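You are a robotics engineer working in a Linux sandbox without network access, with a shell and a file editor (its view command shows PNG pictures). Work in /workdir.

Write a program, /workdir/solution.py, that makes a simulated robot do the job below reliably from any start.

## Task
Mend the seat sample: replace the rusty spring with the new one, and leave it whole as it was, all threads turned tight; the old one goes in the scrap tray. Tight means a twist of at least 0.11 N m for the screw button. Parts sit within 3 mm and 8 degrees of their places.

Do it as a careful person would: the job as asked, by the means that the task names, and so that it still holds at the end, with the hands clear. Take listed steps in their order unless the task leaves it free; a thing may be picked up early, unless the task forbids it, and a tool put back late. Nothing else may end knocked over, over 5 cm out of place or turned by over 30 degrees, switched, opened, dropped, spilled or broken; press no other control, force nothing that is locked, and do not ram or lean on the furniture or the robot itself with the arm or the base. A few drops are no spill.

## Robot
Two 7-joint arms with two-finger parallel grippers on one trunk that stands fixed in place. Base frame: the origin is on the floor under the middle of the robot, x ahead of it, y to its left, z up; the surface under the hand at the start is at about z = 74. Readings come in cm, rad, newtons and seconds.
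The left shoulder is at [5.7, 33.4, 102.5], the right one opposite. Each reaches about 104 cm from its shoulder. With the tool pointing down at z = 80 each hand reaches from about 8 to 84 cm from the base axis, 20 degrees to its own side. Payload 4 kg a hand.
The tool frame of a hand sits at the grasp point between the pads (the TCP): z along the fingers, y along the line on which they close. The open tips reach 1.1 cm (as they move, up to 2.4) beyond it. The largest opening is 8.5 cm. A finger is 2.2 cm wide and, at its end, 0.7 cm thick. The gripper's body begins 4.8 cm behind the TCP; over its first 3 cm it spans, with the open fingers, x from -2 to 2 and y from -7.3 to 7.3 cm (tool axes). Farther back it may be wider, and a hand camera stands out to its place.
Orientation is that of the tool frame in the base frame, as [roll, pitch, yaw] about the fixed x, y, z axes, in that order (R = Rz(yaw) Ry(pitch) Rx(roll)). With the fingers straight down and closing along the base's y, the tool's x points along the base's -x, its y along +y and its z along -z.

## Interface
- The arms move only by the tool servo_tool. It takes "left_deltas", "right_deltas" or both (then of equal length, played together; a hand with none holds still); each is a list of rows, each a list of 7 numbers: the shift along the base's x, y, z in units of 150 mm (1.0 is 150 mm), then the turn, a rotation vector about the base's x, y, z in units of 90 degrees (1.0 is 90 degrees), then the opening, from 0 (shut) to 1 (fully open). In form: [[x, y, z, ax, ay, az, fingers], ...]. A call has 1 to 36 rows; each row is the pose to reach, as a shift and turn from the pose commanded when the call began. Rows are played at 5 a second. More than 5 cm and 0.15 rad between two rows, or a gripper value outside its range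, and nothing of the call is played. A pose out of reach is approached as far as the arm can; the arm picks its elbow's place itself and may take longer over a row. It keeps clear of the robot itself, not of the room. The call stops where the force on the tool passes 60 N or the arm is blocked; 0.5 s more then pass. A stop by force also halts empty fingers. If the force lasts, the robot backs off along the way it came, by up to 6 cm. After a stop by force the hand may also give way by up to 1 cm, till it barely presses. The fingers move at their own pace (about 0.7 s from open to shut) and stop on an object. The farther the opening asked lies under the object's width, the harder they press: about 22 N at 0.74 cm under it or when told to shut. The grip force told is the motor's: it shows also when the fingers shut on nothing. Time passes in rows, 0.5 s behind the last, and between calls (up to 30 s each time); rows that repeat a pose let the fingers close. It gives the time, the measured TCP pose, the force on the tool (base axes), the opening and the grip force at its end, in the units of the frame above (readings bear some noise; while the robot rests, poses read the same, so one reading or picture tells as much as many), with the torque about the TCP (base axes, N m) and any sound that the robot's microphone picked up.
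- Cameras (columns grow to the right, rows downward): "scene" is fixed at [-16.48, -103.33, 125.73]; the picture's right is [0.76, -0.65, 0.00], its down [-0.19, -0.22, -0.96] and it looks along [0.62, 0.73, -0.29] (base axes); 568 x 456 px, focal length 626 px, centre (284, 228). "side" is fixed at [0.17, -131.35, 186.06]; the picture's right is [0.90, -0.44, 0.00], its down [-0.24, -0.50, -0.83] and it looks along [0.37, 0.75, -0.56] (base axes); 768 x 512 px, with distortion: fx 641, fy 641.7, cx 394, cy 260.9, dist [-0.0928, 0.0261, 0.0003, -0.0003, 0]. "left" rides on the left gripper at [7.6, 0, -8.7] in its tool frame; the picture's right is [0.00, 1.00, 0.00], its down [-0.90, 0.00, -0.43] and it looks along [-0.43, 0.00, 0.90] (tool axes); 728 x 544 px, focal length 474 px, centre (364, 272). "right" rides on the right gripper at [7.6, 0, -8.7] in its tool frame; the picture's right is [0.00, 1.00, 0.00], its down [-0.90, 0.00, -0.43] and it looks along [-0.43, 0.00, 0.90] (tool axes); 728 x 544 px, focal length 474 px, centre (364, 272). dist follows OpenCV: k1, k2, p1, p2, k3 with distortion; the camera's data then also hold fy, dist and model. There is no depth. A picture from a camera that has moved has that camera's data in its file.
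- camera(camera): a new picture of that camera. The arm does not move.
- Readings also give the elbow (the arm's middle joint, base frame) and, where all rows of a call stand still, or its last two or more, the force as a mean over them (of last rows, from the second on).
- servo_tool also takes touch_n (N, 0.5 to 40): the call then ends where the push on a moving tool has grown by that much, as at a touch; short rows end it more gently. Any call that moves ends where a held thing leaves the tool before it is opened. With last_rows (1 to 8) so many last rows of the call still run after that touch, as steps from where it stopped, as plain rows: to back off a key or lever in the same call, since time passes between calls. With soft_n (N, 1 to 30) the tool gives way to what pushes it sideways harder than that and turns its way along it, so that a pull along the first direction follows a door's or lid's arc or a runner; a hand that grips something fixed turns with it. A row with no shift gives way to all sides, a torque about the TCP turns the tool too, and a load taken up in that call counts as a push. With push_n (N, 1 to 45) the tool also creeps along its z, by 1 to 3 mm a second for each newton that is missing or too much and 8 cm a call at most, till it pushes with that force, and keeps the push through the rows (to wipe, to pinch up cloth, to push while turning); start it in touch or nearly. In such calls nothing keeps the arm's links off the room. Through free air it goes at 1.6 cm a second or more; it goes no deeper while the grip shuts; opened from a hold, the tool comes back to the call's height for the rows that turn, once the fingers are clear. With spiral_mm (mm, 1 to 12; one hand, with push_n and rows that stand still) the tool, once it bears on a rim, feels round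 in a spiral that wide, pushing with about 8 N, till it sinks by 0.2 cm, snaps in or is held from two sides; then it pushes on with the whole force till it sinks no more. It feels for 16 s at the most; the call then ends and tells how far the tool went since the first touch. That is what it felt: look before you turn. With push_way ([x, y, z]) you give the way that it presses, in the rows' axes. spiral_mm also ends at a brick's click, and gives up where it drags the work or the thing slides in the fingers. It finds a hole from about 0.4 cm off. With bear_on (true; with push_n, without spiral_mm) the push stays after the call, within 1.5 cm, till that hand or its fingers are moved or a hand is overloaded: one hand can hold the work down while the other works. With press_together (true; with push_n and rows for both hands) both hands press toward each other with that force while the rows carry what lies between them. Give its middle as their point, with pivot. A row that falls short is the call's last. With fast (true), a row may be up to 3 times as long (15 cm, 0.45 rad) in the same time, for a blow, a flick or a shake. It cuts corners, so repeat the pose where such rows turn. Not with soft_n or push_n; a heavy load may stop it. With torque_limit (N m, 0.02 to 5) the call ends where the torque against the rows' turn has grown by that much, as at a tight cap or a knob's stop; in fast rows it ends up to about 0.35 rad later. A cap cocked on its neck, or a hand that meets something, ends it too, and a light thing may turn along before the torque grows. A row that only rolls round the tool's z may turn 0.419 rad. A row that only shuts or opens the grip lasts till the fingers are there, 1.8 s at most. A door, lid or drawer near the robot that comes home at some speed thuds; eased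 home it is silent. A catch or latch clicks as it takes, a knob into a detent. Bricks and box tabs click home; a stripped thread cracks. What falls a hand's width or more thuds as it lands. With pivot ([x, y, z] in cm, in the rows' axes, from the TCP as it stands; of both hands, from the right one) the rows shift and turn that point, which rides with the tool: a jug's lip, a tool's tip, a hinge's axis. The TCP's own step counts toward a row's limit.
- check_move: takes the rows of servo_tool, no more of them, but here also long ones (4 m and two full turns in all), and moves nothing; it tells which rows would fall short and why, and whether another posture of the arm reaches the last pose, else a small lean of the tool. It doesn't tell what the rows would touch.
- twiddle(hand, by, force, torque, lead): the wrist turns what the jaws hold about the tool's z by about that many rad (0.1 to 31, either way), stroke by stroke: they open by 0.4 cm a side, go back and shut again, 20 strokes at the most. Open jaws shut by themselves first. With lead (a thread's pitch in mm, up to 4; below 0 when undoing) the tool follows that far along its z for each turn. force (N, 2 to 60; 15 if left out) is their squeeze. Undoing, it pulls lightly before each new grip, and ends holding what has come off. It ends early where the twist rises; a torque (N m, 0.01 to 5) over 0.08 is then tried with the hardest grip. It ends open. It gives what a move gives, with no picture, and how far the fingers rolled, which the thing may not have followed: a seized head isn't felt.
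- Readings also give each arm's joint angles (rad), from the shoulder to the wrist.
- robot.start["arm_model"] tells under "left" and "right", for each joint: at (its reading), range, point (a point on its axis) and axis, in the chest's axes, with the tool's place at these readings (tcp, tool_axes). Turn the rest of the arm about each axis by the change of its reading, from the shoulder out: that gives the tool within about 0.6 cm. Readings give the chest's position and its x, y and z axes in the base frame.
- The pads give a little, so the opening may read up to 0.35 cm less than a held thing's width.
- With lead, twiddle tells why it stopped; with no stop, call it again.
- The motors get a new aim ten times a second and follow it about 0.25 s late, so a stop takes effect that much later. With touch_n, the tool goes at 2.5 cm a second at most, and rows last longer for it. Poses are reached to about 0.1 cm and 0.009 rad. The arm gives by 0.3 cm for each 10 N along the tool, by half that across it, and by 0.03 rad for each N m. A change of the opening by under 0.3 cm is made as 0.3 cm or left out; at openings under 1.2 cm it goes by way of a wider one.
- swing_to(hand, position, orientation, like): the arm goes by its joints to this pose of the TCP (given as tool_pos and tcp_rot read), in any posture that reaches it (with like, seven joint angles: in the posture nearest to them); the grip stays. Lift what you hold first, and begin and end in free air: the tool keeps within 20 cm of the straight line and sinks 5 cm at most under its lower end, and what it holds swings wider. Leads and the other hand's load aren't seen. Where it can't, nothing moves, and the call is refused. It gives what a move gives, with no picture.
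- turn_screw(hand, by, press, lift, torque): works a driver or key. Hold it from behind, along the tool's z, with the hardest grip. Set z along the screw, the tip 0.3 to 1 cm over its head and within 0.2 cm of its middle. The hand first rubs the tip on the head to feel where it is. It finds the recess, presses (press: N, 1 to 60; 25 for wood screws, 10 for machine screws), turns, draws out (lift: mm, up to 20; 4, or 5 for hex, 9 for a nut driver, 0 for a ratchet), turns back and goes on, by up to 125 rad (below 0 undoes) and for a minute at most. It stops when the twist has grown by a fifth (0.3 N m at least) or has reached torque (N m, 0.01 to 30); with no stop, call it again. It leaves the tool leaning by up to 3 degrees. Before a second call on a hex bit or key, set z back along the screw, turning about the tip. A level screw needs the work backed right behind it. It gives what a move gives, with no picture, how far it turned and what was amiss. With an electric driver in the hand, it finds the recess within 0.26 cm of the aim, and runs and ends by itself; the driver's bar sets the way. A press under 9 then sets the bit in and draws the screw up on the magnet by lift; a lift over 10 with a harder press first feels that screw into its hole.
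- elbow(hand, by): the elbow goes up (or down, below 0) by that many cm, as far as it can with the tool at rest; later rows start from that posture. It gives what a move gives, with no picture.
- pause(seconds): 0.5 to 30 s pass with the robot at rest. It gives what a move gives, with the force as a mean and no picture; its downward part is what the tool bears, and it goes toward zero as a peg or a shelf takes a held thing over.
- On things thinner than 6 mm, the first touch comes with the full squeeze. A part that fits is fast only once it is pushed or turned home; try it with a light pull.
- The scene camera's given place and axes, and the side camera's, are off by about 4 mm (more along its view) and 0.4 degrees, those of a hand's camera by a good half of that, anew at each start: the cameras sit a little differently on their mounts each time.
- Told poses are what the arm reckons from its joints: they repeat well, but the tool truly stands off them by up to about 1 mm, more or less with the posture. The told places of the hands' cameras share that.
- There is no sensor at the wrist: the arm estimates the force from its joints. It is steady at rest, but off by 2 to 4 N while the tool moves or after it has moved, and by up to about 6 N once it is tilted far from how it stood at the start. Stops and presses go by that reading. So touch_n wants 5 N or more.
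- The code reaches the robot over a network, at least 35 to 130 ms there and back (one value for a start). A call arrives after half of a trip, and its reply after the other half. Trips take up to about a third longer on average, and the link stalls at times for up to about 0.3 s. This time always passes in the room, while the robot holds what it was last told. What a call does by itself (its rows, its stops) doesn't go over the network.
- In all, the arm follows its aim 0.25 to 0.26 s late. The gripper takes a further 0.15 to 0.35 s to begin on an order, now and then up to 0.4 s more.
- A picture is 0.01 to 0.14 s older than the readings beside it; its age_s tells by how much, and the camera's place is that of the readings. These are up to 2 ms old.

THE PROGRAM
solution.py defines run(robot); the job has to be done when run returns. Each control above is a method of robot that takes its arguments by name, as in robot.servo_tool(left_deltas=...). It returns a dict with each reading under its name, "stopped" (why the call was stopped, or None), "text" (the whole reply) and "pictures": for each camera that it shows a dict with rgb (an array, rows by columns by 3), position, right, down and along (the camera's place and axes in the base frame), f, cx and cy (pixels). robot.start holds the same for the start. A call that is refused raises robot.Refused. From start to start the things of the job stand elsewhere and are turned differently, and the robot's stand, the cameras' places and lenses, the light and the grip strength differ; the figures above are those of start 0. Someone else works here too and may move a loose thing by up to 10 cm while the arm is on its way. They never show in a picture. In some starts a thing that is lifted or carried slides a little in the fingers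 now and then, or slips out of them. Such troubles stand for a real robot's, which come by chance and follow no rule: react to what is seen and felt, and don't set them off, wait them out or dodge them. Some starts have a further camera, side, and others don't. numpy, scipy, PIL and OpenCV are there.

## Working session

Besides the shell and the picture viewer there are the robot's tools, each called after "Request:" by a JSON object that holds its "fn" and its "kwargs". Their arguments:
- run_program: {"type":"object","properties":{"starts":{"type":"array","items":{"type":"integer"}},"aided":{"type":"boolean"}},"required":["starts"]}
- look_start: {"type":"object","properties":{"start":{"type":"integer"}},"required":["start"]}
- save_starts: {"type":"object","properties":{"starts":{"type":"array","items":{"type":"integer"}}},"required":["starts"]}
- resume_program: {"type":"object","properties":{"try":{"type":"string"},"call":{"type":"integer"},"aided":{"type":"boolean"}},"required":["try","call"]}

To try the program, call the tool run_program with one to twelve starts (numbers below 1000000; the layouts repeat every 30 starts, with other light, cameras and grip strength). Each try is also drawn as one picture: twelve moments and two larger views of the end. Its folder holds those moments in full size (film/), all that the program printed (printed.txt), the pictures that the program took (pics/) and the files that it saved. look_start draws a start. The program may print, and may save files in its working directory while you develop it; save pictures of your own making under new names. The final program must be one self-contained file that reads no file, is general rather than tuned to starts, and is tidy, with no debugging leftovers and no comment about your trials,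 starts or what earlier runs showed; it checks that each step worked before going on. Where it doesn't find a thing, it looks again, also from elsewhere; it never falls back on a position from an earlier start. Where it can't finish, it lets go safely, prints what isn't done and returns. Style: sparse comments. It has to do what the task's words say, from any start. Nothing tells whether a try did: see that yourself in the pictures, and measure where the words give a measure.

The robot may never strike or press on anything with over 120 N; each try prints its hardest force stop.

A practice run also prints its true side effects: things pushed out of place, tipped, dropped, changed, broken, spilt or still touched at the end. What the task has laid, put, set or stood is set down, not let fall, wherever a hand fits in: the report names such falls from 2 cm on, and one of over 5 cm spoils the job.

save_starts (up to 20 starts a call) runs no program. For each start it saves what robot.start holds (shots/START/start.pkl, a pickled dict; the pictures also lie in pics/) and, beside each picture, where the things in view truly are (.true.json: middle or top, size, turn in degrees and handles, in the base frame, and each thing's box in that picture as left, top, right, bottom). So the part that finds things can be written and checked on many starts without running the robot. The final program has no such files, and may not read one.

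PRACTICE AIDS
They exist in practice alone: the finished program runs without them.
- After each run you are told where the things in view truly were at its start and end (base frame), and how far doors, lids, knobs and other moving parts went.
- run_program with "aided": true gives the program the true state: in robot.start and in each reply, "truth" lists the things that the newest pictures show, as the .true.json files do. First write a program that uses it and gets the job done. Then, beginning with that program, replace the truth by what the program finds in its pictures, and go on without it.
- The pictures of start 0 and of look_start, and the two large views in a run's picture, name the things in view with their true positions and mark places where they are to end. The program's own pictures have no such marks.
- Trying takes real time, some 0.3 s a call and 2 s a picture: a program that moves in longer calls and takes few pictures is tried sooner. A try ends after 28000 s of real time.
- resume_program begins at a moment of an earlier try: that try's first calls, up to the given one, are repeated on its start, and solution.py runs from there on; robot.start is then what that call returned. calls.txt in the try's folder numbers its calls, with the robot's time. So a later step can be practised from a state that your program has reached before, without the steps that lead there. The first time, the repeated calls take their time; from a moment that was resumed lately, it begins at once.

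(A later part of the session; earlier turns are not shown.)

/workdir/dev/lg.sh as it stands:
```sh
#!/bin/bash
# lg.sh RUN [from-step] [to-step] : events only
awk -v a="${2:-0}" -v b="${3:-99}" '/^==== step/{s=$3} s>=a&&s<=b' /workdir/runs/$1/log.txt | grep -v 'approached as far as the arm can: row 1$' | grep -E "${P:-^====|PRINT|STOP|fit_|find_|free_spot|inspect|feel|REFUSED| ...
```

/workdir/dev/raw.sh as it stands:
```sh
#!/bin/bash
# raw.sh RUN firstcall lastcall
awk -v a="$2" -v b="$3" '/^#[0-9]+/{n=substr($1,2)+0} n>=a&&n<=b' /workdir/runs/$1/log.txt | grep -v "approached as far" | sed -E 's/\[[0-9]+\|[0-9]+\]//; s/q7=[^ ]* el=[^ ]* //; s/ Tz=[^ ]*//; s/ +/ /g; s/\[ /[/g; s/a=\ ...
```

Request:
{"fn": "run_program", "kwargs": {"starts": [121,122,123,124,125,126,127,128,129,130,131,132], "aided": true}}

```text
start 121: the program ran to its end; ended at 1219 s after 797 calls; force stops 0; side effects: none; picture: runs/030_start121/film.png
truly, at the start (base frame, cm): frame block middle [60.5, 21.3, 77.9], turned -90.0 degrees; frame block middle [60.5, -4.3, 77.9], turned -90.0 degrees; seat slat middle [60.5, 8.5, 80.1], turned -90.0 degrees; spring middle [60.5, 16.6, 83.2], turned -90.0 degrees; spring middle [43.2, 28.2, 77.0], turned -172.0 degrees; spring middle [60.5, 5.8, 83.2], turned -90.0 degrees; spring middle [60.5, 0.4, 83.2], turned -90.0 degrees; edge foam block middle [60.5, 21.3, 83.2], turned -90.0 degrees; edge foam block middle [60.5, -4.3, 83.2], turned -90.0 degrees; felt pad middle [60.5, 8.5, 86.8], turned -90.0 degrees; firm foam pad middle [60.5, 8.5, 88.3], turned -90.0 degrees; soft foam pad middle [60.5, 8.5, 90.0], turned -90.0 degrees; cover pad middle [60.5, 8.5, 91.7], turned -90.0 degrees; screw button middle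 [60.5, 21.3, 93.4], turned -90.0 degrees; screw button middle [60.5, -4.3, 93.4], turned -90.0 degrees; rusty spring middle [60.5, 11.2, 83.2], turned -90.0 degrees
truly, at the end (base frame, cm): frame block middle [60.5, 21.3, 77.9], turned -90.0 degrees; frame block middle [60.5, -4.3, 77.9], turned -90.0 degrees; seat slat middle [60.5, 8.5, 80.1], turned -90.0 degrees; spring middle [60.5, 16.6, 83.1], turned -90.0 degrees; spring middle [60.5, 11.2, 83.1], turned -172.0 degrees; spring middle [60.5, 5.8, 83.1], turned -90.0 degrees; spring middle [60.5, 0.4, 83.1], turned -90.0 degrees; edge foam block middle [60.5, 21.3, 83.1], turned -90.0 degrees; edge foam block middle [60.5, -4.3, 83.1], turned -90.0 degrees; felt pad middle [60.5, 8.4, 86.7], turned -90.0 degrees; firm foam pad middle [60.5, 8.5, 88.2], turned -90.0 degrees; soft foam pad middle [60.4, 8.6, 89.9], turned -90.0 degrees; cover pad middle [60.4, 8.4, 91.6], turned -90.0 degrees; screw button middle [60.5, 21.3, 93.4], turned 14.0 degrees; screw button middle [60.5, -4.3, 93.4], turned -49.0 degrees; rusty spring middle [48.7, -18.5, 77.4], turned -90.0 degrees

start 122: the program ran to its end; ended at 1320 s after 843 calls; force stops 0; side effects: none; picture: runs/030_start122/film.png
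truly, at the start (base frame, cm): frame block middle [55.5, 26.3, 77.9], turned -90.0 degrees; frame block middle [55.5, 0.7, 77.9], turned -90.0 degrees; seat slat middle [55.5, 13.5, 80.1], turned -90.0 degrees; spring middle [55.5, 21.6, 83.2], turned -90.0 degrees; spring middle [40.5, 35.1, 77.0], turned 51.0 degrees; spring middle [55.5, 10.8, 83.2], turned -90.0 degrees; spring middle [55.5, 5.4, 83.2], turned -90.0 degrees; edge foam block middle [55.5, 26.3, 83.2], turned -90.0 degrees; edge foam block middle [55.5, 0.7, 83.2], turned -90.0 degrees; felt pad middle [55.5, 13.5, 86.8], turned -90.0 degrees; firm foam pad middle [55.5, 13.5, 88.3], turned -90.0 degrees; soft foam pad middle [55.5, 13.5, 90.0], turned -90.0 degrees; cover pad middle [55.5, 13.5, 91.7], turned -90.0 degrees; screw button middle [55.5, 26.3, 93.4], turned -90.0 degrees; screw button middle [55.5, 0.7, 93.4], turned -90.0 degrees; rusty spring middle [55.5, 16.2, 83.2], turned -90.0 degrees
truly, at the end (base frame, cm): frame block middle [55.5, 26.3, 77.9], turned -90.0 degrees; frame block middle [55.4, 0.7, 77.9], turned -90.0 degrees; seat slat middle [55.4, 13.5, 80.1], turned -90.0 degrees; spring middle [55.5, 21.6, 83.1], turned -90.0 degrees; spring middle [55.4, 16.2, 83.1], turned 51.0 degrees; spring middle [55.4, 10.8, 83.1], turned -90.0 degrees; spring middle [55.4, 5.4, 83.1], turned -90.0 degrees; edge foam block middle [55.5, 26.3, 83.1], turned -90.0 degrees; edge foam block middle [55.5, 0.7, 83.1], turned -90.0 degrees; felt pad middle [55.5, 13.6, 86.7], turned -90.0 degrees; firm foam pad middle [55.4, 13.5, 88.2], turned -90.0 degrees; soft foam pad middle [55.4, 13.6, 89.9], turned -90.0 degrees; cover pad middle [55.4, 13.6, 91.6], turned -90.0 degrees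; screw button middle [55.5, 26.3, 93.4], turned -49.0 degrees; screw button middle [55.4, 0.7, 93.4], turned -98.0 degrees; rusty spring middle [43.7, -13.6, 77.4], turned -90.0 degrees
Trying to take off the felt pad: the felt pad sticks on the rods and slips in the fingers

start 123: the program ran to its end; ended at 1238 s after 790 calls; force stops 0; side effects: none; picture: runs/030_start123/film.png
truly, at the start (base frame, cm): frame block middle [60.5, 21.3, 77.9], turned -90.0 degrees; frame block middle [60.5, -4.3, 77.9], turned -90.0 degrees; seat slat middle [60.5, 8.5, 80.1], turned -90.0 degrees; spring middle [60.5, 16.6, 83.2], turned -90.0 degrees; spring middle [48.9, 10.3, 77.0], turned -30.0 degrees; spring middle [60.5, 5.8, 83.2], turned -90.0 degrees; spring middle [60.5, 0.4, 83.2], turned -90.0 degrees; edge foam block middle [60.5, 21.3, 83.2], turned -90.0 degrees; edge foam block middle [60.5, -4.3, 83.2], turned -90.0 degrees; felt pad middle [60.5, 8.5, 86.8], turned -90.0 degrees; firm foam pad middle [60.5, 8.5, 88.3], turned -90.0 degrees; soft foam pad middle [60.5, 8.5, 90.0], turned -90.0 degrees; cover pad middle [60.5, 8.5, 91.7], turned -90.0 degrees; screw button middle [60.5, 21.3, 93.4], turned -90.0 degrees; screw button middle [60.5, -4.3, 93.4], turned -90.0 degrees; rusty spring middle [60.5, 11.2, 83.2], turned -90.0 degrees
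truly, at the end (base frame, cm): frame block middle [60.5, 21.3, 77.9], turned -90.0 degrees; frame block middle [60.5, -4.3, 77.9], turned -90.0 degrees; seat slat middle [60.5, 8.5, 80.1], turned -90.0 degrees; spring middle [60.5, 16.6, 83.1], turned -90.0 degrees; spring middle [60.4, 11.2, 83.1], turned -31.0 degrees; spring middle [60.5, 5.8, 83.1], turned -90.0 degrees; spring middle [60.5, 0.4, 83.1], turned -90.0 degrees; edge foam block middle [60.4, 21.3, 83.1], turned -90.0 degrees; edge foam block middle [60.5, -4.3, 83.1], turned -90.0 degrees; felt pad middle [60.5, 8.5, 86.7], turned -90.0 degrees; firm foam pad middle [60.4, 8.5, 88.2], turned -90.0 degrees; soft foam pad middle [60.4, 8.6, 89.9], turned -90.0 degrees; cover pad middle [60.4, 8.5, 91.6], turned -90.0 degrees; screw button middle [60.5, 21.3, 93.4], turned 75.0 degrees; screw button middle [60.5, -4.3, 93.4], turned -2.0 degrees; rusty spring middle [48.9, -18.5, 77.4], turned -90.0 degrees

start 124: the program ran to its end; ended at 1318 s after 822 calls; force stops 0; side effects: none; picture: runs/030_start124/film.png
truly, at the start (base frame, cm): frame block middle [60.5, 21.3, 77.9], turned -90.0 degrees; frame block middle [60.5, -4.3, 77.9], turned -90.0 degrees; seat slat middle [60.5, 8.5, 80.1], turned -90.0 degrees; spring middle [60.5, 16.6, 83.2], turned -90.0 degrees; spring middle [53.8, 34.9, 77.0], turned -165.0 degrees; spring middle [60.5, 5.8, 83.2], turned -90.0 degrees; spring middle [60.5, 0.4, 83.2], turned -90.0 degrees; edge foam block middle [60.5, 21.3, 83.2], turned -90.0 degrees; edge foam block middle [60.5, -4.3, 83.2], turned -90.0 degrees; felt pad middle [60.5, 8.5, 86.8], turned -90.0 degrees; firm foam pad middle [60.5, 8.5, 88.3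], turned -90.0 degrees; soft foam pad middle [60.5, 8.5, 90.0], turned -90.0 degrees; cover pad middle [60.5, 8.5, 91.7], turned -90.0 degrees; screw button middle [60.5, 21.3, 93.4], turned -90.0 degrees; screw button middle [60.5, -4.3, 93.4], turned -90.0 degrees; rusty spring middle [60.5, 11.2, 83.2], turned -90.0 degrees
truly, at the end (base frame, cm): frame block middle [60.5, 21.3, 77.9], turned -90.0 degrees; frame block middle [60.5, -4.3, 77.9], turned -90.0 degrees; seat slat middle [60.5, 8.5, 80.1], turned -90.0 degrees; spring middle [60.5, 16.6, 83.1], turned -90.0 degrees; spring middle [60.5, 11.2, 83.1], turned -115.0 degrees; spring middle [60.5, 5.8, 83.1], turned -90.0 degrees; spring middle [60.5, 0.4, 83.1], turned -90.0 degrees; edge foam block middle [60.5, 21.3, 83.1], turned -90.0 degrees; edge foam block middle [60.5, -4.3, 83.1], turned -90.0 degrees; felt pad middle [60.4, 8.6, 86.7], turned -90.0 degrees; firm foam pad middle [60.4, 8.5, 88.2], turned -90.0 degrees; soft foam pad middle [60.5, 8.5, 89.9], turned -90.0 degrees; cover pad middle [60.5, 8.6, 91.6], turned -90.0 degrees; screw button middle [60.5, 21.3, 93.4], turned 4.0 degrees; screw button middle [60.5, -4.3, 93.4], turned -40.0 degrees; rusty spring middle [48.8, -18.5, 77.4], turned -81.0 degrees
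Trying to put back the soft foam pad: the soft foam pad sticks on the rods

start 125: the program ran to its end; ended at 1240 s after 768 calls; force stops 0; side effects: none; picture: runs/030_start125/film.png
truly, at the start (base frame, cm): frame block middle [65.5, 31.3, 77.9], turned -90.0 degrees; frame block middle [65.5, 5.7, 77.9], turned -90.0 degrees; seat slat middle [65.5, 18.5, 80.1], turned -90.0 degrees; spring middle [65.5, 26.6, 83.2], turned -90.0 degrees; spring middle [54.4, 43.7, 77.0], turned 71.0 degrees; spring middle [65.5, 15.8, 83.2], turned -90.0 degrees; spring middle [65.5, 10.4, 83.2], turned -90.0 degrees; edge foam block middle [65.5, 31.3, 83.2], turned -90.0 degrees; edge foam block middle [65.5, 5.7, 83.2], turned -90.0 degrees; felt pad middle [65.5, 18.5, 86.8], turned -90.0 degrees; firm foam pad middle [65.5, 18.5, 88.3], turned -90.0 degrees; soft foam pad middle [65.5, 18.5, 90.0], turned -90.0 degrees; cover pad middle [65.5, 18.5, 91.7], turned -90.0 degrees; screw button middle [65.5, 31.3, 93.4], turned -90.0 degrees; screw button middle [65.5, 5.7, 93.4], turned -90.0 degrees; rusty spring middle [65.5, 21.2, 83.2], turned -90.0 degrees
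truly, at the end (base frame, cm): frame block middle [65.5, 31.3, 77.9], turned -90.0 degrees; frame block middle [65.5, 5.7, 77.9], turned -90.0 degrees; seat slat middle [65.5, 18.5, 80.1], turned -90.0 degrees; spring middle [65.5, 26.6, 83.1], turned -90.0 degrees; spring middle [65.6, 21.3, 83.1], turned 91.0 degrees; spring middle [65.5, 15.8, 83.1], turned -90.0 degrees; spring middle [65.5, 10.4, 83.1], turned -90.0 degrees; edge foam block middle [65.6, 31.3, 83.1], turned -90.0 degrees; edge foam block middle [65.6, 5.7, 83.1], turned -90.0 degrees; felt pad middle [65.5, 18.6, 86.7], turned -90.0 degrees; firm foam pad middle [65.6, 18.6, 88.2], turned -90.0 degrees; soft foam pad middle [65.5, 18.6, 89.9], turned -90.0 degrees; cover pad middle [65.5, 18.6, 91.6], turned -90.0 degrees; screw button middle [65.5, 31.3, 93.4], turned 81.0 degrees; screw button middle [65.5, 5.7, 93.4], turned 150.0 degrees; rusty spring middle [53.7, -8.5, 77.4], turned -90.0 degrees

start 126: the program ran to its end; ended at 1189 s after 774 calls; force stops 0; side effects: none; picture: runs/030_start126/film.png
truly, at the start (base frame, cm): frame block middle [65.5, 31.3, 77.9], turned -90.0 degrees; frame block middle [65.5, 5.7, 77.9], turned -90.0 degrees; seat slat middle [65.5, 18.5, 80.1], turned -90.0 degrees; spring middle [65.5, 26.6, 83.2], turned -90.0 degrees; spring middle [76.1, 30.3, 77.0], turned 16.0 degrees; spring middle [65.5, 15.8, 83.2], turned -90.0 degrees; spring middle [65.5, 10.4, 83.2], turned -90.0 degrees; edge foam block middle [65.5, 31.3, 83.2], turned -90.0 degrees; edge foam block middle [65.5, 5.7, 83.2], turned -90.0 degrees; felt pad middle [65.5, 18.5, 86.8], turned -90.0 degrees; firm foam pad middle [65.5, 18.5, 88.3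], turned -90.0 degrees; soft foam pad middle [65.5, 18.5, 90.0], turned -90.0 degrees; cover pad middle [65.5, 18.5, 91.7], turned -90.0 degrees; screw button middle [65.5, 31.3, 93.4], turned -90.0 degrees; screw button middle [65.5, 5.7, 93.4], turned -90.0 degrees; rusty spring middle [65.5, 21.2, 83.2], turned -90.0 degrees
truly, at the end (base frame, cm): frame block middle [65.5, 31.3, 77.9], turned -90.0 degrees; frame block middle [65.5, 5.7, 77.9], turned -90.0 degrees; seat slat middle [65.5, 18.5, 80.1], turned -90.0 degrees; spring middle [65.5, 26.6, 83.1], turned -90.0 degrees; spring middle [65.5, 15.8, 83.1], turned -90.0 degrees; spring middle [65.5, 10.4, 83.1], turned -90.0 degrees; edge foam block middle [65.5, 31.3, 83.1], turned -90.0 degrees; edge foam block middle [65.5, 5.7, 83.1], turned -90.0 degrees; felt pad middle [65.5, 18.4, 86.7], turned -90.0 degrees; firm foam pad middle [65.5, 18.5, 88.2], turned -90.0 degrees; soft foam pad middle [65.5, 18.5, 89.9], turned -90.0 degrees; cover pad middle [65.5, 18.4, 91.6], turned -90.0 degrees; screw button middle [65.5, 31.3, 93.4], turned 66.0 degrees; screw button middle [65.5, 5.7, 93.4], turned 40.0 degrees; rusty spring middle [53.8, -8.6, 77.4], turned -90.0 degrees; scrap tray top [53.5, -8.5, 74.4], turned -90.0 degrees
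Trying to screw on the left button: the left button is not between the fingers

start 127: the program ran to its end; ended at 1118 s after 734 calls; force stops 0; side effects: none; picture: runs/030_start127/film.png
truly, at the start (base frame, cm): frame block middle [55.5, 31.3, 77.9], turned -90.0 degrees; frame block middle [55.5, 5.7, 77.9], turned -90.0 degrees; seat slat middle [55.5, 18.5, 80.1], turned -90.0 degrees; spring middle [55.5, 26.6, 83.2], turned -90.0 degrees; spring middle [57.6, 46.0, 77.0], turned 149.0 degrees; spring middle [55.5, 15.8, 83.2], turned -90.0 degrees; spring middle [55.5, 10.4, 83.2], turned -90.0 degrees; edge foam block middle [55.5, 31.3, 83.2], turned -90.0 degrees; edge foam block middle [55.5, 5.7, 83.2], turned -90.0 degrees; felt pad middle [55.5, 18.5, 86.8], turned -90.0 degrees; firm foam pad middle [55.5, 18.5, 88.3], turned -90.0 degrees; soft foam pad middle [55.5, 18.5, 90.0], turned -90.0 degrees; cover pad middle [55.5, 18.5, 91.7], turned -90.0 degrees; screw button middle [55.5, 31.3, 93.4], turned -90.0 degrees; screw button middle [55.5, 5.7, 93.4], turned -90.0 degrees; rusty spring middle [55.5, 21.2, 83.2], turned -90.0 degrees
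truly, at the end (base frame, cm): frame block middle [55.5, 31.3, 77.9], turned -90.0 degrees; frame block middle [55.5, 5.7, 77.9], turned -90.0 degrees; seat slat middle [55.5, 18.5, 80.1], turned -90.0 degrees; spring middle [55.5, 26.6, 83.1], turned -90.0 degrees; spring middle [55.5, 21.2, 83.1], turned 149.0 degrees; spring middle [55.5, 15.8, 83.1], turned -90.0 degrees; spring middle [55.5, 10.4, 83.1], turned -90.0 degrees; edge foam block middle [55.5, 31.3, 83.1], turned -90.0 degrees; edge foam block middle [55.5, 5.6, 83.1], turned -90.0 degrees; felt pad middle [55.5, 18.5, 86.7], turned -90.0 degrees; firm foam pad middle [55.5, 18.5, 88.2], turned -90.0 degrees; soft foam pad middle [55.5, 18.5, 89.9], turned -90.0 degrees; cover pad middle [55.5, 18.6, 91.6], turned -90.0 degrees; screw button middle [55.5, 31.3, 93.4], turned -13.0 degrees; screw button middle [55.5, 5.7, 93.4], turned 47.0 degrees; rusty spring middle [43.7, -8.6, 77.4], turned -90.0 degrees

start 128: the program ran to its end; ended at 506 s after 246 calls; force stops 0; side effects: none; picture: runs/030_start128/film.png
truly, at the start (base frame, cm): frame block middle [55.5, 26.3, 77.9], turned -90.0 degrees; frame block middle [55.5, 0.7, 77.9], turned -90.0 degrees; seat slat middle [55.5, 13.5, 80.1], turned -90.0 degrees; spring middle [55.5, 21.6, 83.2], turned -90.0 degrees; spring middle [43.5, 40.0, 77.0], turned 77.0 degrees; spring middle [55.5, 10.8, 83.2], turned -90.0 degrees; spring middle [55.5, 5.4, 83.2], turned -90.0 degrees; edge foam block middle [55.5, 26.3, 83.2], turned -90.0 degrees; edge foam block middle [55.5, 0.7, 83.2], turned -90.0 degrees; felt pad middle [55.5, 13.5, 86.8], turned -90.0 degrees; firm foam pad middle [55.5, 13.5, 88.3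], turned -90.0 degrees; soft foam pad middle [55.5, 13.5, 90.0], turned -90.0 degrees; cover pad middle [55.5, 13.5, 91.7], turned -90.0 degrees; screw button middle [55.5, 26.3, 93.4], turned -90.0 degrees; screw button middle [55.5, 0.7, 93.4], turned -90.0 degrees; rusty spring middle [55.5, 16.2, 83.2], turned -90.0 degrees
truly, at the end (base frame, cm): frame block middle [55.5, 26.3, 77.9], turned -90.0 degrees; frame block middle [55.5, 0.7, 77.9], turned -90.0 degrees; seat slat middle [55.5, 13.5, 80.1], turned -90.0 degrees; spring middle [55.5, 21.6, 83.2], turned -90.0 degrees; spring middle [43.5, 40.0, 77.0], turned 77.0 degrees; spring middle [55.5, 10.8, 83.2], turned -90.0 degrees; spring middle [55.5, 5.4, 83.2], turned -90.0 degrees; edge foam block middle [55.5, 26.3, 83.2], turned -90.0 degrees; edge foam block middle [55.5, 0.7, 83.2], turned -90.0 degrees; felt pad middle [55.5, 13.5, 86.8], turned -90.0 degrees; firm foam pad middle [55.5, 13.5, 88.3], turned -90.0 degrees; soft foam pad middle [55.5, 13.5, 90.0], turned -90.0 degrees; cover pad middle [55.5, 13.5, 91.7], turned -90.0 degrees; screw button middle [55.5, 26.3, 93.4], turned -90.0 degrees; screw button middle [69.3, 15.6, 74.9], turned -110.0 degrees; rusty spring middle [55.5, 16.2, 83.2], turned -90.0 degrees
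Trying to take off the right button: the right button is not in the hand
Trying to take off the right button: the right button lies where no hand can take it
Trying to take off the right button: the right button is not in the hand
Trying to take off the right button: the right button is not in the hand
Trying to take off the right button: the right button is not in the hand
Trying to take off the right button: the right button is not in the hand
Trying to take off the right button: the right button is not in the hand
Trying to take off the right button: the right button is not where it was put
Not done: take off the right button; take off the left button; take off the cover pad; take off the soft foam pad; take off the firm foam pad; take off the felt pad; scrap the rusty spring; fit the new spring; put back the felt pad; put back the firm foam pad; put back the soft foam pad; put back the cover pad; screw on the left button; screw on the right button

start 129: the program ran to its end; ended at 1350 s after 853 calls; force stops 0; side effects: none; picture: runs/030_start129/film.png
truly, at the start (base frame, cm): frame block middle [60.5, 21.3, 77.9], turned -90.0 degrees; frame block middle [60.5, -4.3, 77.9], turned -90.0 degrees; seat slat middle [60.5, 8.5, 80.1], turned -90.0 degrees; spring middle [60.5, 16.6, 83.2], turned -90.0 degrees; spring middle [48.1, 7.4, 77.0], turned 60.0 degrees; spring middle [60.5, 5.8, 83.2], turned -90.0 degrees; spring middle [60.5, 0.4, 83.2], turned -90.0 degrees; edge foam block middle [60.5, 21.3, 83.2], turned -90.0 degrees; edge foam block middle [60.5, -4.3, 83.2], turned -90.0 degrees; felt pad middle [60.5, 8.5, 86.8], turned -90.0 degrees; firm foam pad middle [60.5, 8.5, 88.3], turned -90.0 degrees; soft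 foam pad middle [60.5, 8.5, 90.0], turned -90.0 degrees; cover pad middle [60.5, 8.5, 91.7], turned -90.0 degrees; screw button middle [60.5, 21.3, 93.4], turned -90.0 degrees; screw button middle [60.5, -4.3, 93.4], turned -90.0 degrees; rusty spring middle [60.5, 11.2, 83.2], turned -90.0 degrees
truly, at the end (base frame, cm): frame block middle [60.5, 21.3, 77.9], turned -90.0 degrees; frame block middle [60.5, -4.3, 77.9], turned -90.0 degrees; seat slat middle [60.5, 8.5, 80.1], turned -90.0 degrees; spring middle [60.5, 16.6, 83.1], turned -90.0 degrees; spring middle [60.5, 11.1, 83.1], turned 68.0 degrees; spring middle [60.5, 5.8, 83.1], turned -90.0 degrees; spring middle [60.5, 0.4, 83.1], turned -90.0 degrees; edge foam block middle [60.5, 21.3, 83.1], turned -90.0 degrees; edge foam block middle [60.6, -4.3, 83.1], turned -90.0 degrees; felt pad middle [60.5, 8.4, 86.7], turned -90.0 degrees; firm foam pad middle [60.5, 8.5, 88.2], turned -90.0 degrees; soft foam pad middle [60.5, 8.5, 89.9], turned -90.0 degrees; cover pad middle [60.5, 8.5, 91.6], turned -90.0 degrees; screw button middle [60.5, 21.3, 93.4], turned 65.0 degrees; screw button middle [60.5, -4.3, 93.4], turned -104.0 degrees; rusty spring middle [48.8, -18.5, 77.4], turned -85.0 degrees
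Trying to fit the new spring: the new spring is not between the fingers
Trying to put back the soft foam pad: the soft foam pad sticks on the rods
Trying to screw on the right button: the right button has shifted in the fingers

start 130: the program ran to its end; ended at 1286 s after 801 calls; force stops 0; side effects: none; picture: runs/030_start130/film.png
truly, at the start (base frame, cm): frame block middle [65.5, 21.3, 77.9], turned -90.0 degrees; frame block middle [65.5, -4.3, 77.9], turned -90.0 degrees; seat slat middle [65.5, 8.5, 80.1], turned -90.0 degrees; spring middle [65.5, 16.6, 83.2], turned -90.0 degrees; spring middle [57.1, 37.0, 77.0], turned 124.0 degrees; spring middle [65.5, 5.8, 83.2], turned -90.0 degrees; spring middle [65.5, 0.4, 83.2], turned -90.0 degrees; edge foam block middle [65.5, 21.3, 83.2], turned -90.0 degrees; edge foam block middle [65.5, -4.3, 83.2], turned -90.0 degrees; felt pad middle [65.5, 8.5, 86.8], turned -90.0 degrees; firm foam pad middle [65.5, 8.5, 88.3], turned -90.0 degrees; soft foam pad middle [65.5, 8.5, 90.0], turned -90.0 degrees; cover pad middle [65.5, 8.5, 91.7], turned -90.0 degrees; screw button middle [65.5, 21.3, 93.4], turned -90.0 degrees; screw button middle [65.5, -4.3, 93.4], turned -90.0 degrees; rusty spring middle [65.5, 11.2, 83.2], turned -90.0 degrees
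truly, at the end (base frame, cm): frame block middle [65.5, 21.3, 77.9], turned -90.0 degrees; frame block middle [65.5, -4.3, 77.9], turned -90.0 degrees; seat slat middle [65.5, 8.5, 80.1], turned -90.0 degrees; spring middle [65.5, 16.6, 83.1], turned -90.0 degrees; spring middle [65.5, 11.2, 83.1], turned -167.0 degrees; spring middle [65.5, 5.8, 83.1], turned -90.0 degrees; spring middle [65.5, 0.4, 83.1], turned -90.0 degrees; edge foam block middle [65.5, 21.3, 83.1], turned -90.0 degrees; edge foam block middle [65.5, -4.3, 83.1], turned -90.0 degrees; felt pad middle [65.6, 8.5, 86.7], turned -90.0 degrees; firm foam pad middle [65.5, 8.6, 88.2], turned -90.0 degrees; soft foam pad middle [65.5, 8.6, 89.9], turned -90.0 degrees; cover pad middle [65.5, 8.5, 91.6], turned -90.0 degrees; screw button middle [65.5, 21.3, 93.4], turned -21.0 degrees; screw button middle [65.5, -4.3, 93.4], turned -3.0 degrees; rusty spring middle [53.8, -18.4, 77.4], turned -90.0 degrees

start 131: the program ran to its end; ended at 1193 s after 764 calls; force stops 0; side effects: none; picture: runs/030_start131/film.png
truly, at the start (base frame, cm): frame block middle [60.5, 26.3, 77.9], turned -90.0 degrees; frame block middle [60.5, 0.7, 77.9], turned -90.0 degrees; seat slat middle [60.5, 13.5, 80.1], turned -90.0 degrees; spring middle [60.5, 21.6, 83.2], turned -90.0 degrees; spring middle [43.9, 27.8, 77.0], turned 84.0 degrees; spring middle [60.5, 10.8, 83.2], turned -90.0 degrees; spring middle [60.5, 5.4, 83.2], turned -90.0 degrees; edge foam block middle [60.5, 26.3, 83.2], turned -90.0 degrees; edge foam block middle [60.5, 0.7, 83.2], turned -90.0 degrees; felt pad middle [60.5, 13.5, 86.8], turned -90.0 degrees; firm foam pad middle [60.5, 13.5, 88.3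], turned -90.0 degrees; soft foam pad middle [60.5, 13.5, 90.0], turned -90.0 degrees; cover pad middle [60.5, 13.5, 91.7], turned -90.0 degrees; screw button middle [60.5, 26.3, 93.4], turned -90.0 degrees; screw button middle [60.5, 0.7, 93.4], turned -90.0 degrees; rusty spring middle [60.5, 16.2, 83.2], turned -90.0 degrees
truly, at the end (base frame, cm): frame block middle [60.5, 26.3, 77.9], turned -90.0 degrees; frame block middle [60.5, 0.7, 77.9], turned -90.0 degrees; seat slat middle [60.5, 13.5, 80.1], turned -90.0 degrees; spring middle [60.5, 21.5, 83.1], turned -90.0 degrees; spring middle [60.6, 16.1, 83.1], turned 33.0 degrees; spring middle [60.5, 10.8, 83.1], turned -90.0 degrees; spring middle [60.5, 5.3, 83.1], turned -90.0 degrees; edge foam block middle [60.5, 26.3, 83.1], turned -90.0 degrees; edge foam block middle [60.5, 0.7, 83.1], turned -90.0 degrees; felt pad middle [60.5, 13.5, 86.7], turned -90.0 degrees; firm foam pad middle [60.5, 13.5, 88.2], turned -90.0 degrees; soft foam pad middle [60.5, 13.5, 89.9], turned -90.0 degrees; cover pad middle [60.5, 13.5, 91.6], turned -90.0 degrees; screw button middle [60.5, 26.3, 93.4], turned -39.0 degrees; screw button middle [60.5, 0.7, 93.4], turned 132.0 degrees; rusty spring middle [48.8, -13.5, 77.4], turned -90.0 degrees

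start 132: the program ran to its end; ended at 1238 s after 807 calls; force stops 0; side effects: none; picture: runs/030_start132/film.png
truly, at the start (base frame, cm): frame block middle [60.5, 21.3, 77.9], turned -90.0 degrees; frame block middle [60.5, -4.3, 77.9], turned -90.0 degrees; seat slat middle [60.5, 8.5, 80.1], turned -90.0 degrees; spring middle [60.5, 16.6, 83.2], turned -90.0 degrees; spring middle [45.8, 27.3, 77.0], turned 168.0 degrees; spring middle [60.5, 5.8, 83.2], turned -90.0 degrees; spring middle [60.5, 0.4, 83.2], turned -90.0 degrees; edge foam block middle [60.5, 21.3, 83.2], turned -90.0 degrees; edge foam block middle [60.5, -4.3, 83.2], turned -90.0 degrees; felt pad middle [60.5, 8.5, 86.8], turned -90.0 degrees; firm foam pad middle [60.5, 8.5, 88.3], turned -90.0 degrees; soft foam pad middle [60.5, 8.5, 90.0], turned -90.0 degrees; cover pad middle [60.5, 8.5, 91.7], turned -90.0 degrees; screw button middle [60.5, 21.3, 93.4], turned -90.0 degrees; screw button middle [60.5, -4.3, 93.4], turned -90.0 degrees; rusty spring middle [60.5, 11.2, 83.2], turned -90.0 degrees
truly, at the end (base frame, cm): frame block middle [60.5, 21.3, 77.9], turned -90.0 degrees; frame block middle [60.5, -4.3, 77.9], turned -90.0 degrees; seat slat middle [60.5, 8.5, 80.1], turned -90.0 degrees; spring middle [60.5, 16.6, 83.1], turned -90.0 degrees; spring middle [60.5, 11.2, 83.1], turned 164.0 degrees; spring middle [60.5, 5.8, 83.1], turned -90.0 degrees; spring middle [60.5, 0.4, 83.1], turned -90.0 degrees; edge foam block middle [60.5, 21.3, 83.1], turned -90.0 degrees; edge foam block middle [60.5, -4.4, 83.1], turned -90.0 degrees; felt pad middle [60.5, 8.4, 86.7], turned -90.0 degrees; firm foam pad middle [60.5, 8.5, 88.2],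 turned -90.0 degrees; soft foam pad middle [60.5, 8.5, 89.9], turned -90.0 degrees; cover pad middle [60.5, 8.4, 91.6], turned -90.0 degrees; screw button middle [60.5, 21.3, 93.4], turned 57.0 degrees; screw button middle [60.5, -4.3, 93.4], turned -38.0 degrees; rusty spring middle [48.3, -18.6, 77.4], turned -90.0 degrees
Trying to fit the new spring: the new spring is not between the fingers
```

```bash
cd /workdir; grep "  T spring" runs/030_start126/log.txt | sed -E 's/np.float64//g' | tail -8 | cut -c1-120; P='PRINT|take_stock|best_grip|draw_out|parking|REFUSED|STOP|  T screw|  H ' W=190 bash dev/lg.sh 030_start128 1 1 | sed -E 's/np.float64//g; s/ +/ /g' | head -70
```

```text
     T spring (76.1, 30.3, 77.0) 16.0 0 74.0
     T spring (65.5, 15.8, 83.2) -90.0 0 80.2
     T spring (65.5, 10.4, 83.2) -90.0 0 80.2
     T spring (65.5, 21.0, 90.0) -14.0 0 87.0
     T spring (65.5, 21.2, 83.2) -14.0 0 80.2
     T spring (65.5, 26.6, 83.1) -90.0 0 80.1
     T spring (65.5, 21.2, 83.1) -14.0 0 80.1
     T spring (65.5, 15.8, 83.1) -90.0 0 80.2
 H screw button [-0.08 -0. 2.93] tilt 0 
#29[70|61] l n=1 d=[0. 0. 0.3] a=[0. 0. 0.] o=2.2 -> [55.47 0.78 96.66] h=2.23 q7=-2.33 el=5 F=[-1.2, -1.4, 0.5] Tz=-0.03 w=2.16 gf=0.0 STOP
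PRINT Trying to take off the right button: the right button is not in the hand
 T screw button (55.5, 0.7, 93.5) -133.0 0 92.7
 take_stock right button [55.55 0.55 93.19] rel=[-13. -0. 18.] tilt=0 h=0 awry=True fitted=False
 best_grip right button left None
 best_grip right button right None
PRINT Trying to take off the right button: the right button lies where no hand can take it
 take_stock right button [55.52 0.69 93.98] rel=[-13. 0. 19.] tilt=0 h=0 awry=False fitted=True
 H screw button [0. 0. 3.01] tilt 0 
#69[158|139] l n=1 d=[0. 0. 0.3] a=[0. 0. 0.] o=2.2 -> [55.54 0.89 96.76] h=2.23 q7=-2.33 el=4 F=[1.2, 2.1, 3.0] Tz=-0.09 w=2.13 gf=0.2 STOP
PRINT Trying to take off the right button: the right button is not in the hand
 T screw button (55.5, 0.7, 93.6) -176.0 0 92.7
 take_stock right button [55.49 0.69 93.81] rel=[-13. 0. 19.] tilt=0 h=0 awry=False fitted=True
#97[213|189] l n=14 d=[0. 0. 0.09] a=[0. 0. 5.6] o=2.2 -> [55.49 0.73 96.69] h=2.24 q7=-2.31 el=4 F=[1.3, -0.1, 2.4] Tz=-0.01 w=2.31 gf=3.3 STOP
 H screw button [-0.03 0.01 2.99] tilt 0 
 H screw button [-0.02 -0.01 3.31] tilt 0 CHANGED
PRINT Trying to take off the right button: the right button is not in the hand
 T screw button (55.5, 0.7, 93.7) 141.0 0 92.8
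 take_stock right button [55.52 0.7 93.87] rel=[-13. -0. 19.] tilt=0 h=0 awry=False fitted=True
 H screw button [-0.02 -0.01 2.99] tilt 0 
#128[274|243] l n=1 d=[-0. -0. -0.3] a=[0. 0. 0.] o=2.2 -> [55.5 0.79 96.98] h=2.23 q7=-2.32 el=4 F=[1.3, 0.5, -0.3] Tz=-0.03 w=2.16 gf=0.1 STOP
PRINT Trying to take off the right button: the right button is not in the hand
 T screw button (55.5, 0.7, 93.8) 99.0 0 92.9
 take_stock right button [55.52 0.66 93.29] rel=[-13. 0. 18.] tilt=0 h=0 awry=False fitted=True
 H screw button [-0.01 -0.01 2.96] tilt 0 
#156[332|293] l n=1 d=[0. 0. 0.3] a=[0. 0. 0.] o=2.2 -> [55.5 0.85 97.04] h=2.23 q7=-2.31 el=4 F=[-0.3, 0.8, 4.1] Tz=0.01 w=2.13 gf=0.5 STOP
PRINT Trying to take off the right button: the right button is not in the hand
 T screw button (55.5, 0.7, 93.9) 58.0 0 93.0
 take_stock right button [55.45 0.67 93.44] rel=[-13. 0. 18.] tilt=0 h=0 awry=False fitted=True
 H screw button [0.03 0.03 2.9 ] tilt 0 
PRINT Trying to take off the right button: the right button is not in the hand
#188[392|346] l n=1 d=[0.03 0.07 3.36] a=[-0. -0. -0.] o=2.2 -> [55.54 0.78 98.71] h=2.23 q7=-2.32 el=4 F=[2.0, 0.2, 0.2] Tz=0.15 w=2.08 gf=0.0 STOP
 T screw button (55.5, 0.7, 94.0) 19.0 0 93.1
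 take_stock right button [55.52 0.66 93.49] rel=[-13. -0. 19.] tilt=0 h=0 awry=False fitted=True
 H screw button [0.1 0.03 2.91] tilt 0 
#216[445|402] l n=1 d=[-0. -0. -0.3] a=[0. 0. 0.] o=2.2 -> [55.47 0.71 97.17] h=2.23 q7=-2.33 el=4 F=[0.1, 0.1, 2.7] Tz=0.08 w=2.13 gf=0.4 STOP
 H screw button [0.06 0.08 3.07] tilt 4 CHANGED
 H screw button [0.04 0.06 2.77] tilt 1 
 H screw button [-0.02 -0. 2.93] tilt 5 CHANGED
 H screw button [0.04 0.03 2.73] tilt 0 
 parking right button [69. 16. 74.99] h=120.00 tilt=0.00 awkward=False
 T screw button (69.1, 16.0, 76.7) -109.0 1 75.8
 H screw button [ 0. -0.01 2.8 ] tilt 12 CHANGED
 T screw button (69.3, 15.6, 74.9) -110.0 0 74.0
PRINT Trying to take off the right button: the right button is not where it was put
PRINT Not done: take off the right button; take off the left button; take off the cover pad; take off the soft foam pad; take off the firm foam pad; take off the felt pad; scrap the rusty sp
```

View /workdir/runs/030_start126/film.png

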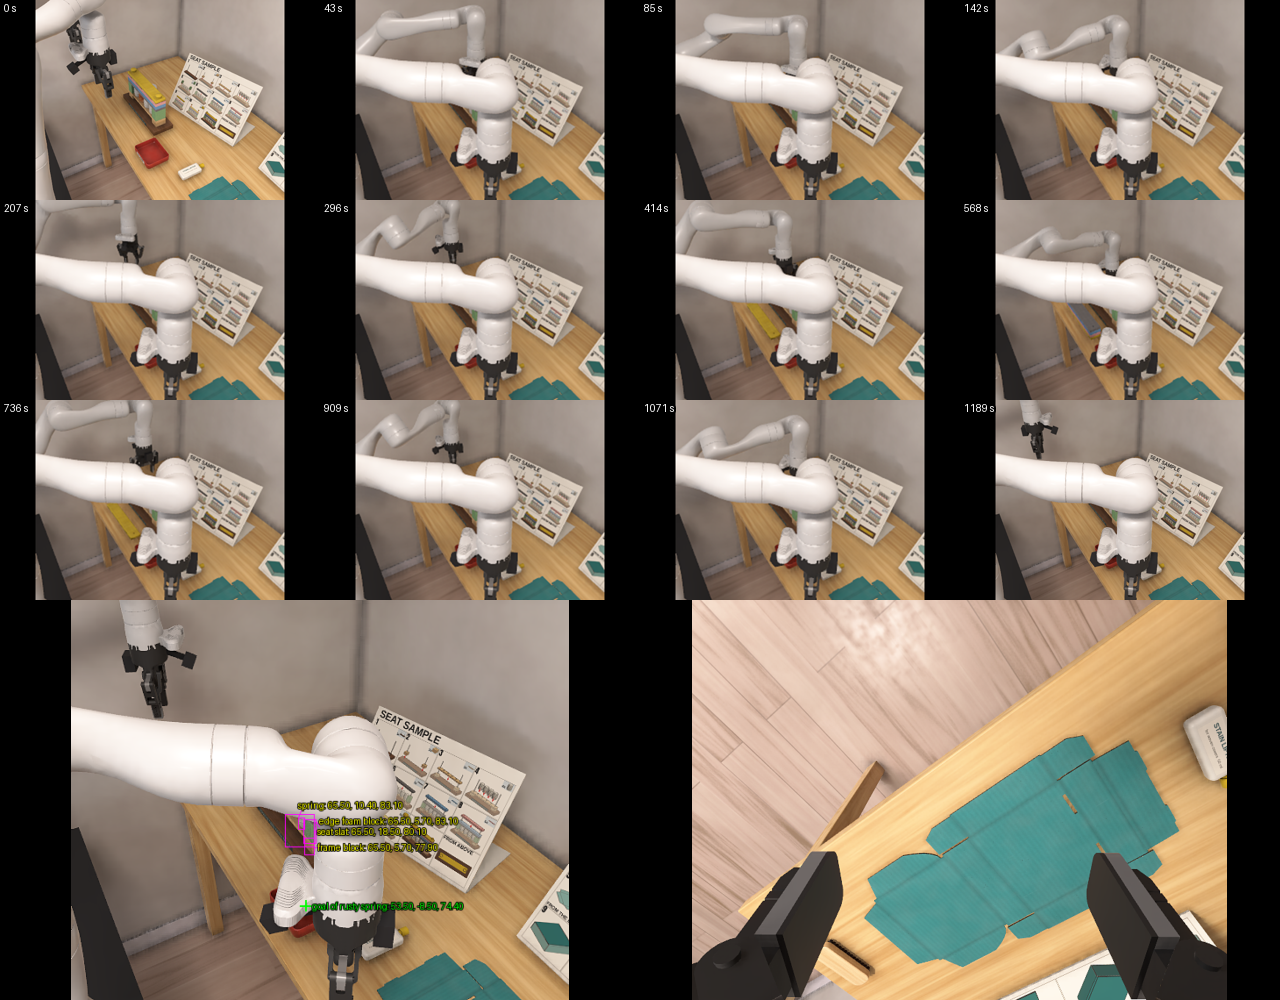

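```bash
cd /workdir && V='^NOTHING' W=200 bash dev/raw.sh 030_start128 1 29 | grep -v "  *T " | cut -c1-190; grep -h "feel_table" runs/0[23]*/log.txt | awk '{printf "%.2f ", $2}'
```

```text
#1 l swing_to {'position': [40.456844, 22.892187999999997, 113.48], 'orientation': [3.141592653589793, 0.0, -3.0782996590051113], 'like': [0.27829965900511133, 0.2, 0.0, 1.4, 0.0, 1.55, 2.8]
#2 pic left
 find_mount [-0.38 0.01 0.11] [3.59 5.04 -2.35]
#3 pic left
#4 pic right
 find_mount [-0.01 0.07 0.31] [1.23 2.01 -2.49]
#5 pic right
 fit_resting cover [55.48 13.49 90.77] h=89.97 tilt=0.00 moved=[-0.52 0.49 -0.03] m=0.95/0.85 s=0.70
#6 r n=12 d=[1.48 -40.02 -5.19] a=[0. -0. -0.65] o=8.5 -> [38.36 -47.45 110.51] h=2.49 F=[-1.3, -1.0, -0.7] w=8.53 gf=0.1 
#7 l n=22 d=[8.68 -1.69 -4.65] a=[0. 0. 2.69] o=8.5 -> [49.15 21.17 108.82] h=-0.39 F=[-0.9, 3.2, 0.4] w=8.53 gf=0.1 
#8 l n=16 d=[6.32 -1.22 -3.37] a=[-0. 0. 1.96] o=8.5 -> [55.47 19.89 105.42] h=1.57 F=[-0.9, 0.3, -0.2] w=8.53 gf=0.1 
#9 pic left
 hangs False
 fit_resting cover [55.53 13.37 91.02] h=90.06 tilt=0.00 moved=[0.05 -0.12 0.25] m=0.90/0.76 s=1.00
 fit_resting cover [55.53 13.37 91.02] h=90.06 tilt=0.00 moved=[0.03 0.37 0.25] m=0.90/0.76 s=1.00
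 fit_resting cover [55.53 9.6 91.02] h=90.05 tilt=0.00 moved=[0.03 0.6 0.24] m=0.78/0.41 s=0.89
 fit_resting cover [55.52 17.15 91.01] h=90.06 tilt=0.00 moved=[0.02 0.15 0.24] m=0.92/0.60 s=0.80
 fit_resting cover [55.54 5.76 91.02] h=90.05 tilt=0.00 moved=[0.04 0.76 0.25] m=0.72/0.11 s=0.78
 inspect [55.53 13.37 73.97] h=90.06 tilt=0.00
 fit_resting new spring [43.58 39.86 74.22] h=90.00 tilt=0.00 moved=[0.08 -0.14 -0. ] m=1.00/0.98 s=1.00
 fit_resting scrap tray [43.47 -13.71 74.22] h=179.72 tilt=0.00 moved=[-0.03 -0.21 0. ] m=0.82/0.76 s=0.40
 free_spot left button [42. 13. 74.22] h=90.00 tilt=0.00 rel=[-13.53 -0.37 0. ]
#10 l n=1 d=[0. 0. 0.] o=0.0 -> [55.46 19.93 105.43] h=1.57 F=[-1.1, 0.2, 0.0] w=0.0 gf=20.2 
#11 l n=5 d=[-13.47 -6.95 -5.73] o=0.0 -> [41.95 13.09 99.76] h=1.57 F=[-0.3, 0.5, 2.6] w=0.0 gf=20.1 
#12 l n=6 d=[0.02 -0.03 -20.58] o=0.0 -> [42. 13.02 79.15] h=1.57 F=[-2.0, -1.0, -1.2] w=0.0 gf=20.1 
#13 l n=27 d=[0. 0.01 -4. ] o=0.0 {t6} -> [42.05 13. 77.42] h=1.57 F=[0.9, 0.8, 3.9] w=0.0 gf=20.3 STOP
 ~ stopped in row 13 (left hand): the force on the tool changed by as much as was asked
#14 l n=2 d=[0. 0. 6.] o=0.0 -> [41.98 13.01 83.47] h=1.57 F=[-0.5, 0.3, 0.8] w=0.0 gf=20.4 
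#15 l n=1 d=[0. 0. 0.] o=8.5 -> [41.99 13. 83.45] h=1.57 F=[-0.5, 0.6, 0.7] w=8.48 gf=0.1 
 feel_table 74.9865971410449
 free_spot cover [42. 14. 74.99] h=90.06 tilt=0.00 rel=[-13.53 0.63 0. ]
==== step 1 take off the right button at call 15
#16 l n=5 d=[-0.03 -0. 17.05] o=8.5 -> [41.95 12.98 100.46] h=1.57 F=[-0.6, 1.0, 0.6] w=8.48 gf=0.1 
#17 l n=13 d=[9.56 -12.43 0.01] a=[0. -0. -1.57] o=8.5 -> [51.52 0.6 100.44] h=0.00 F=[-0.8, 1.5, 0.8] w=8.48 gf=0.1 
#18 pic left
 fit_resting cover [55.51 13.57 91.79] h=89.89 tilt=0.00 moved=[-0.02 0.2 -0. ] m=0.57/0.53 s=0.45
#19 l n=1 d=[0. 0. 0.] o=4.6 -> [51.53 0.62 100.46] h=0.00 F=[-0.5, 1.8, 1.1] w=4.6 gf=0.1 
#20 l n=15 d=[2.12 0.1 0.01] a=[-0. -0. -1.81] o=4.6 -> [53.65 0.7 100.52] h=-1.81 F=[-1.2, 2.1, -0.2] w=4.6 gf=0.1 
#21 l n=9 d=[1.27 0.06 -0. ] a=[-0. 0. -1.08] o=4.6 -> [54.96 0.72 100.47] h=-2.89 F=[-1.6, -0.1, 0.7] w=4.6 gf=0.0 
#22 l elbow {'by': 30} -> [54.94 0.7 100.48] h=-2.88 F=[-0.4, 0.9, 1.3] w=4.6 gf=0.1 
#23 l n=4 d=[0.55 0.03 0. ] a=[0. -0. -0.48] o=4.6 -> [55.48 0.73 100.48] h=-3.37 F=[0.4, 0.4, -0.1] w=4.6 gf=0.0 
#24 l n=1 d=[0. 0.01 -1.75] o=4.6 -> [55.48 0.8 98.7 ] h=-3.36 F=[-0.3, 0.4, -0.9] w=4.6 gf=0.1 
#25 l n=5 d=[0. -0.01 -2.49] o=4.6 {t12.0} -> [55.44 0.78 96.19] h=-3.37 F=[-0.3, 0.0, 0.8] w=4.6 gf=0.0 
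#26 l n=1 d=[0.01 -0. 0.01] o=4.6 -> [55.47 0.74 96.24] h=-3.37 F=[0.1, 0.0, 0.9] w=4.6 gf=0.0 
#27 l n=1 d=[0. 0. 0.] o=2.2 -> [55.45 0.69 96.24] h=-3.37 F=[-0.3, -1.7, 0.8] w=2.55 gf=14.0 
#28 l n=14 d=[0. 0. 0.09] a=[0. 0. 5.6] o=2.2 -> [55.47 0.76 96.43] h=2.23 F=[-1.6, -1.0, 3.0] w=2.39 gf=5.8 
 H screw button [-0.08 -0. 2.93] tilt 0 
#29 l n=1 d=[0. 0. 0.3] o=2.2 -> [55.47 0.78 96.66] h=2.23 F=[-1.2, -1.4, 0.5] w=2.16 gf=0.0 STOP
 ~ stopped in row 1 (left hand): the held thing left the tool
PRINT Trying to take off the right button: the right button is not in the hand
73.98 73.96 73.92 73.97 73.96 73.94 73.98 73.94 73.89 73.94 73.95 73.97 73.95 73.98 73.97 73.97 73.99 73.94 73.91 73.96 73.97 73.96 73.94 73.95 73.93 73.92 74.04 73.91 73.96 73.96 73.96 73.92 73.98 73.97 73.96 73.97 73.94 73.97 74.04 73.94 73.95 73.93 73.95 73.91 73.96 73.98 73.98 73.98 74.99 73.98 73.97 73.94 73.97 
```

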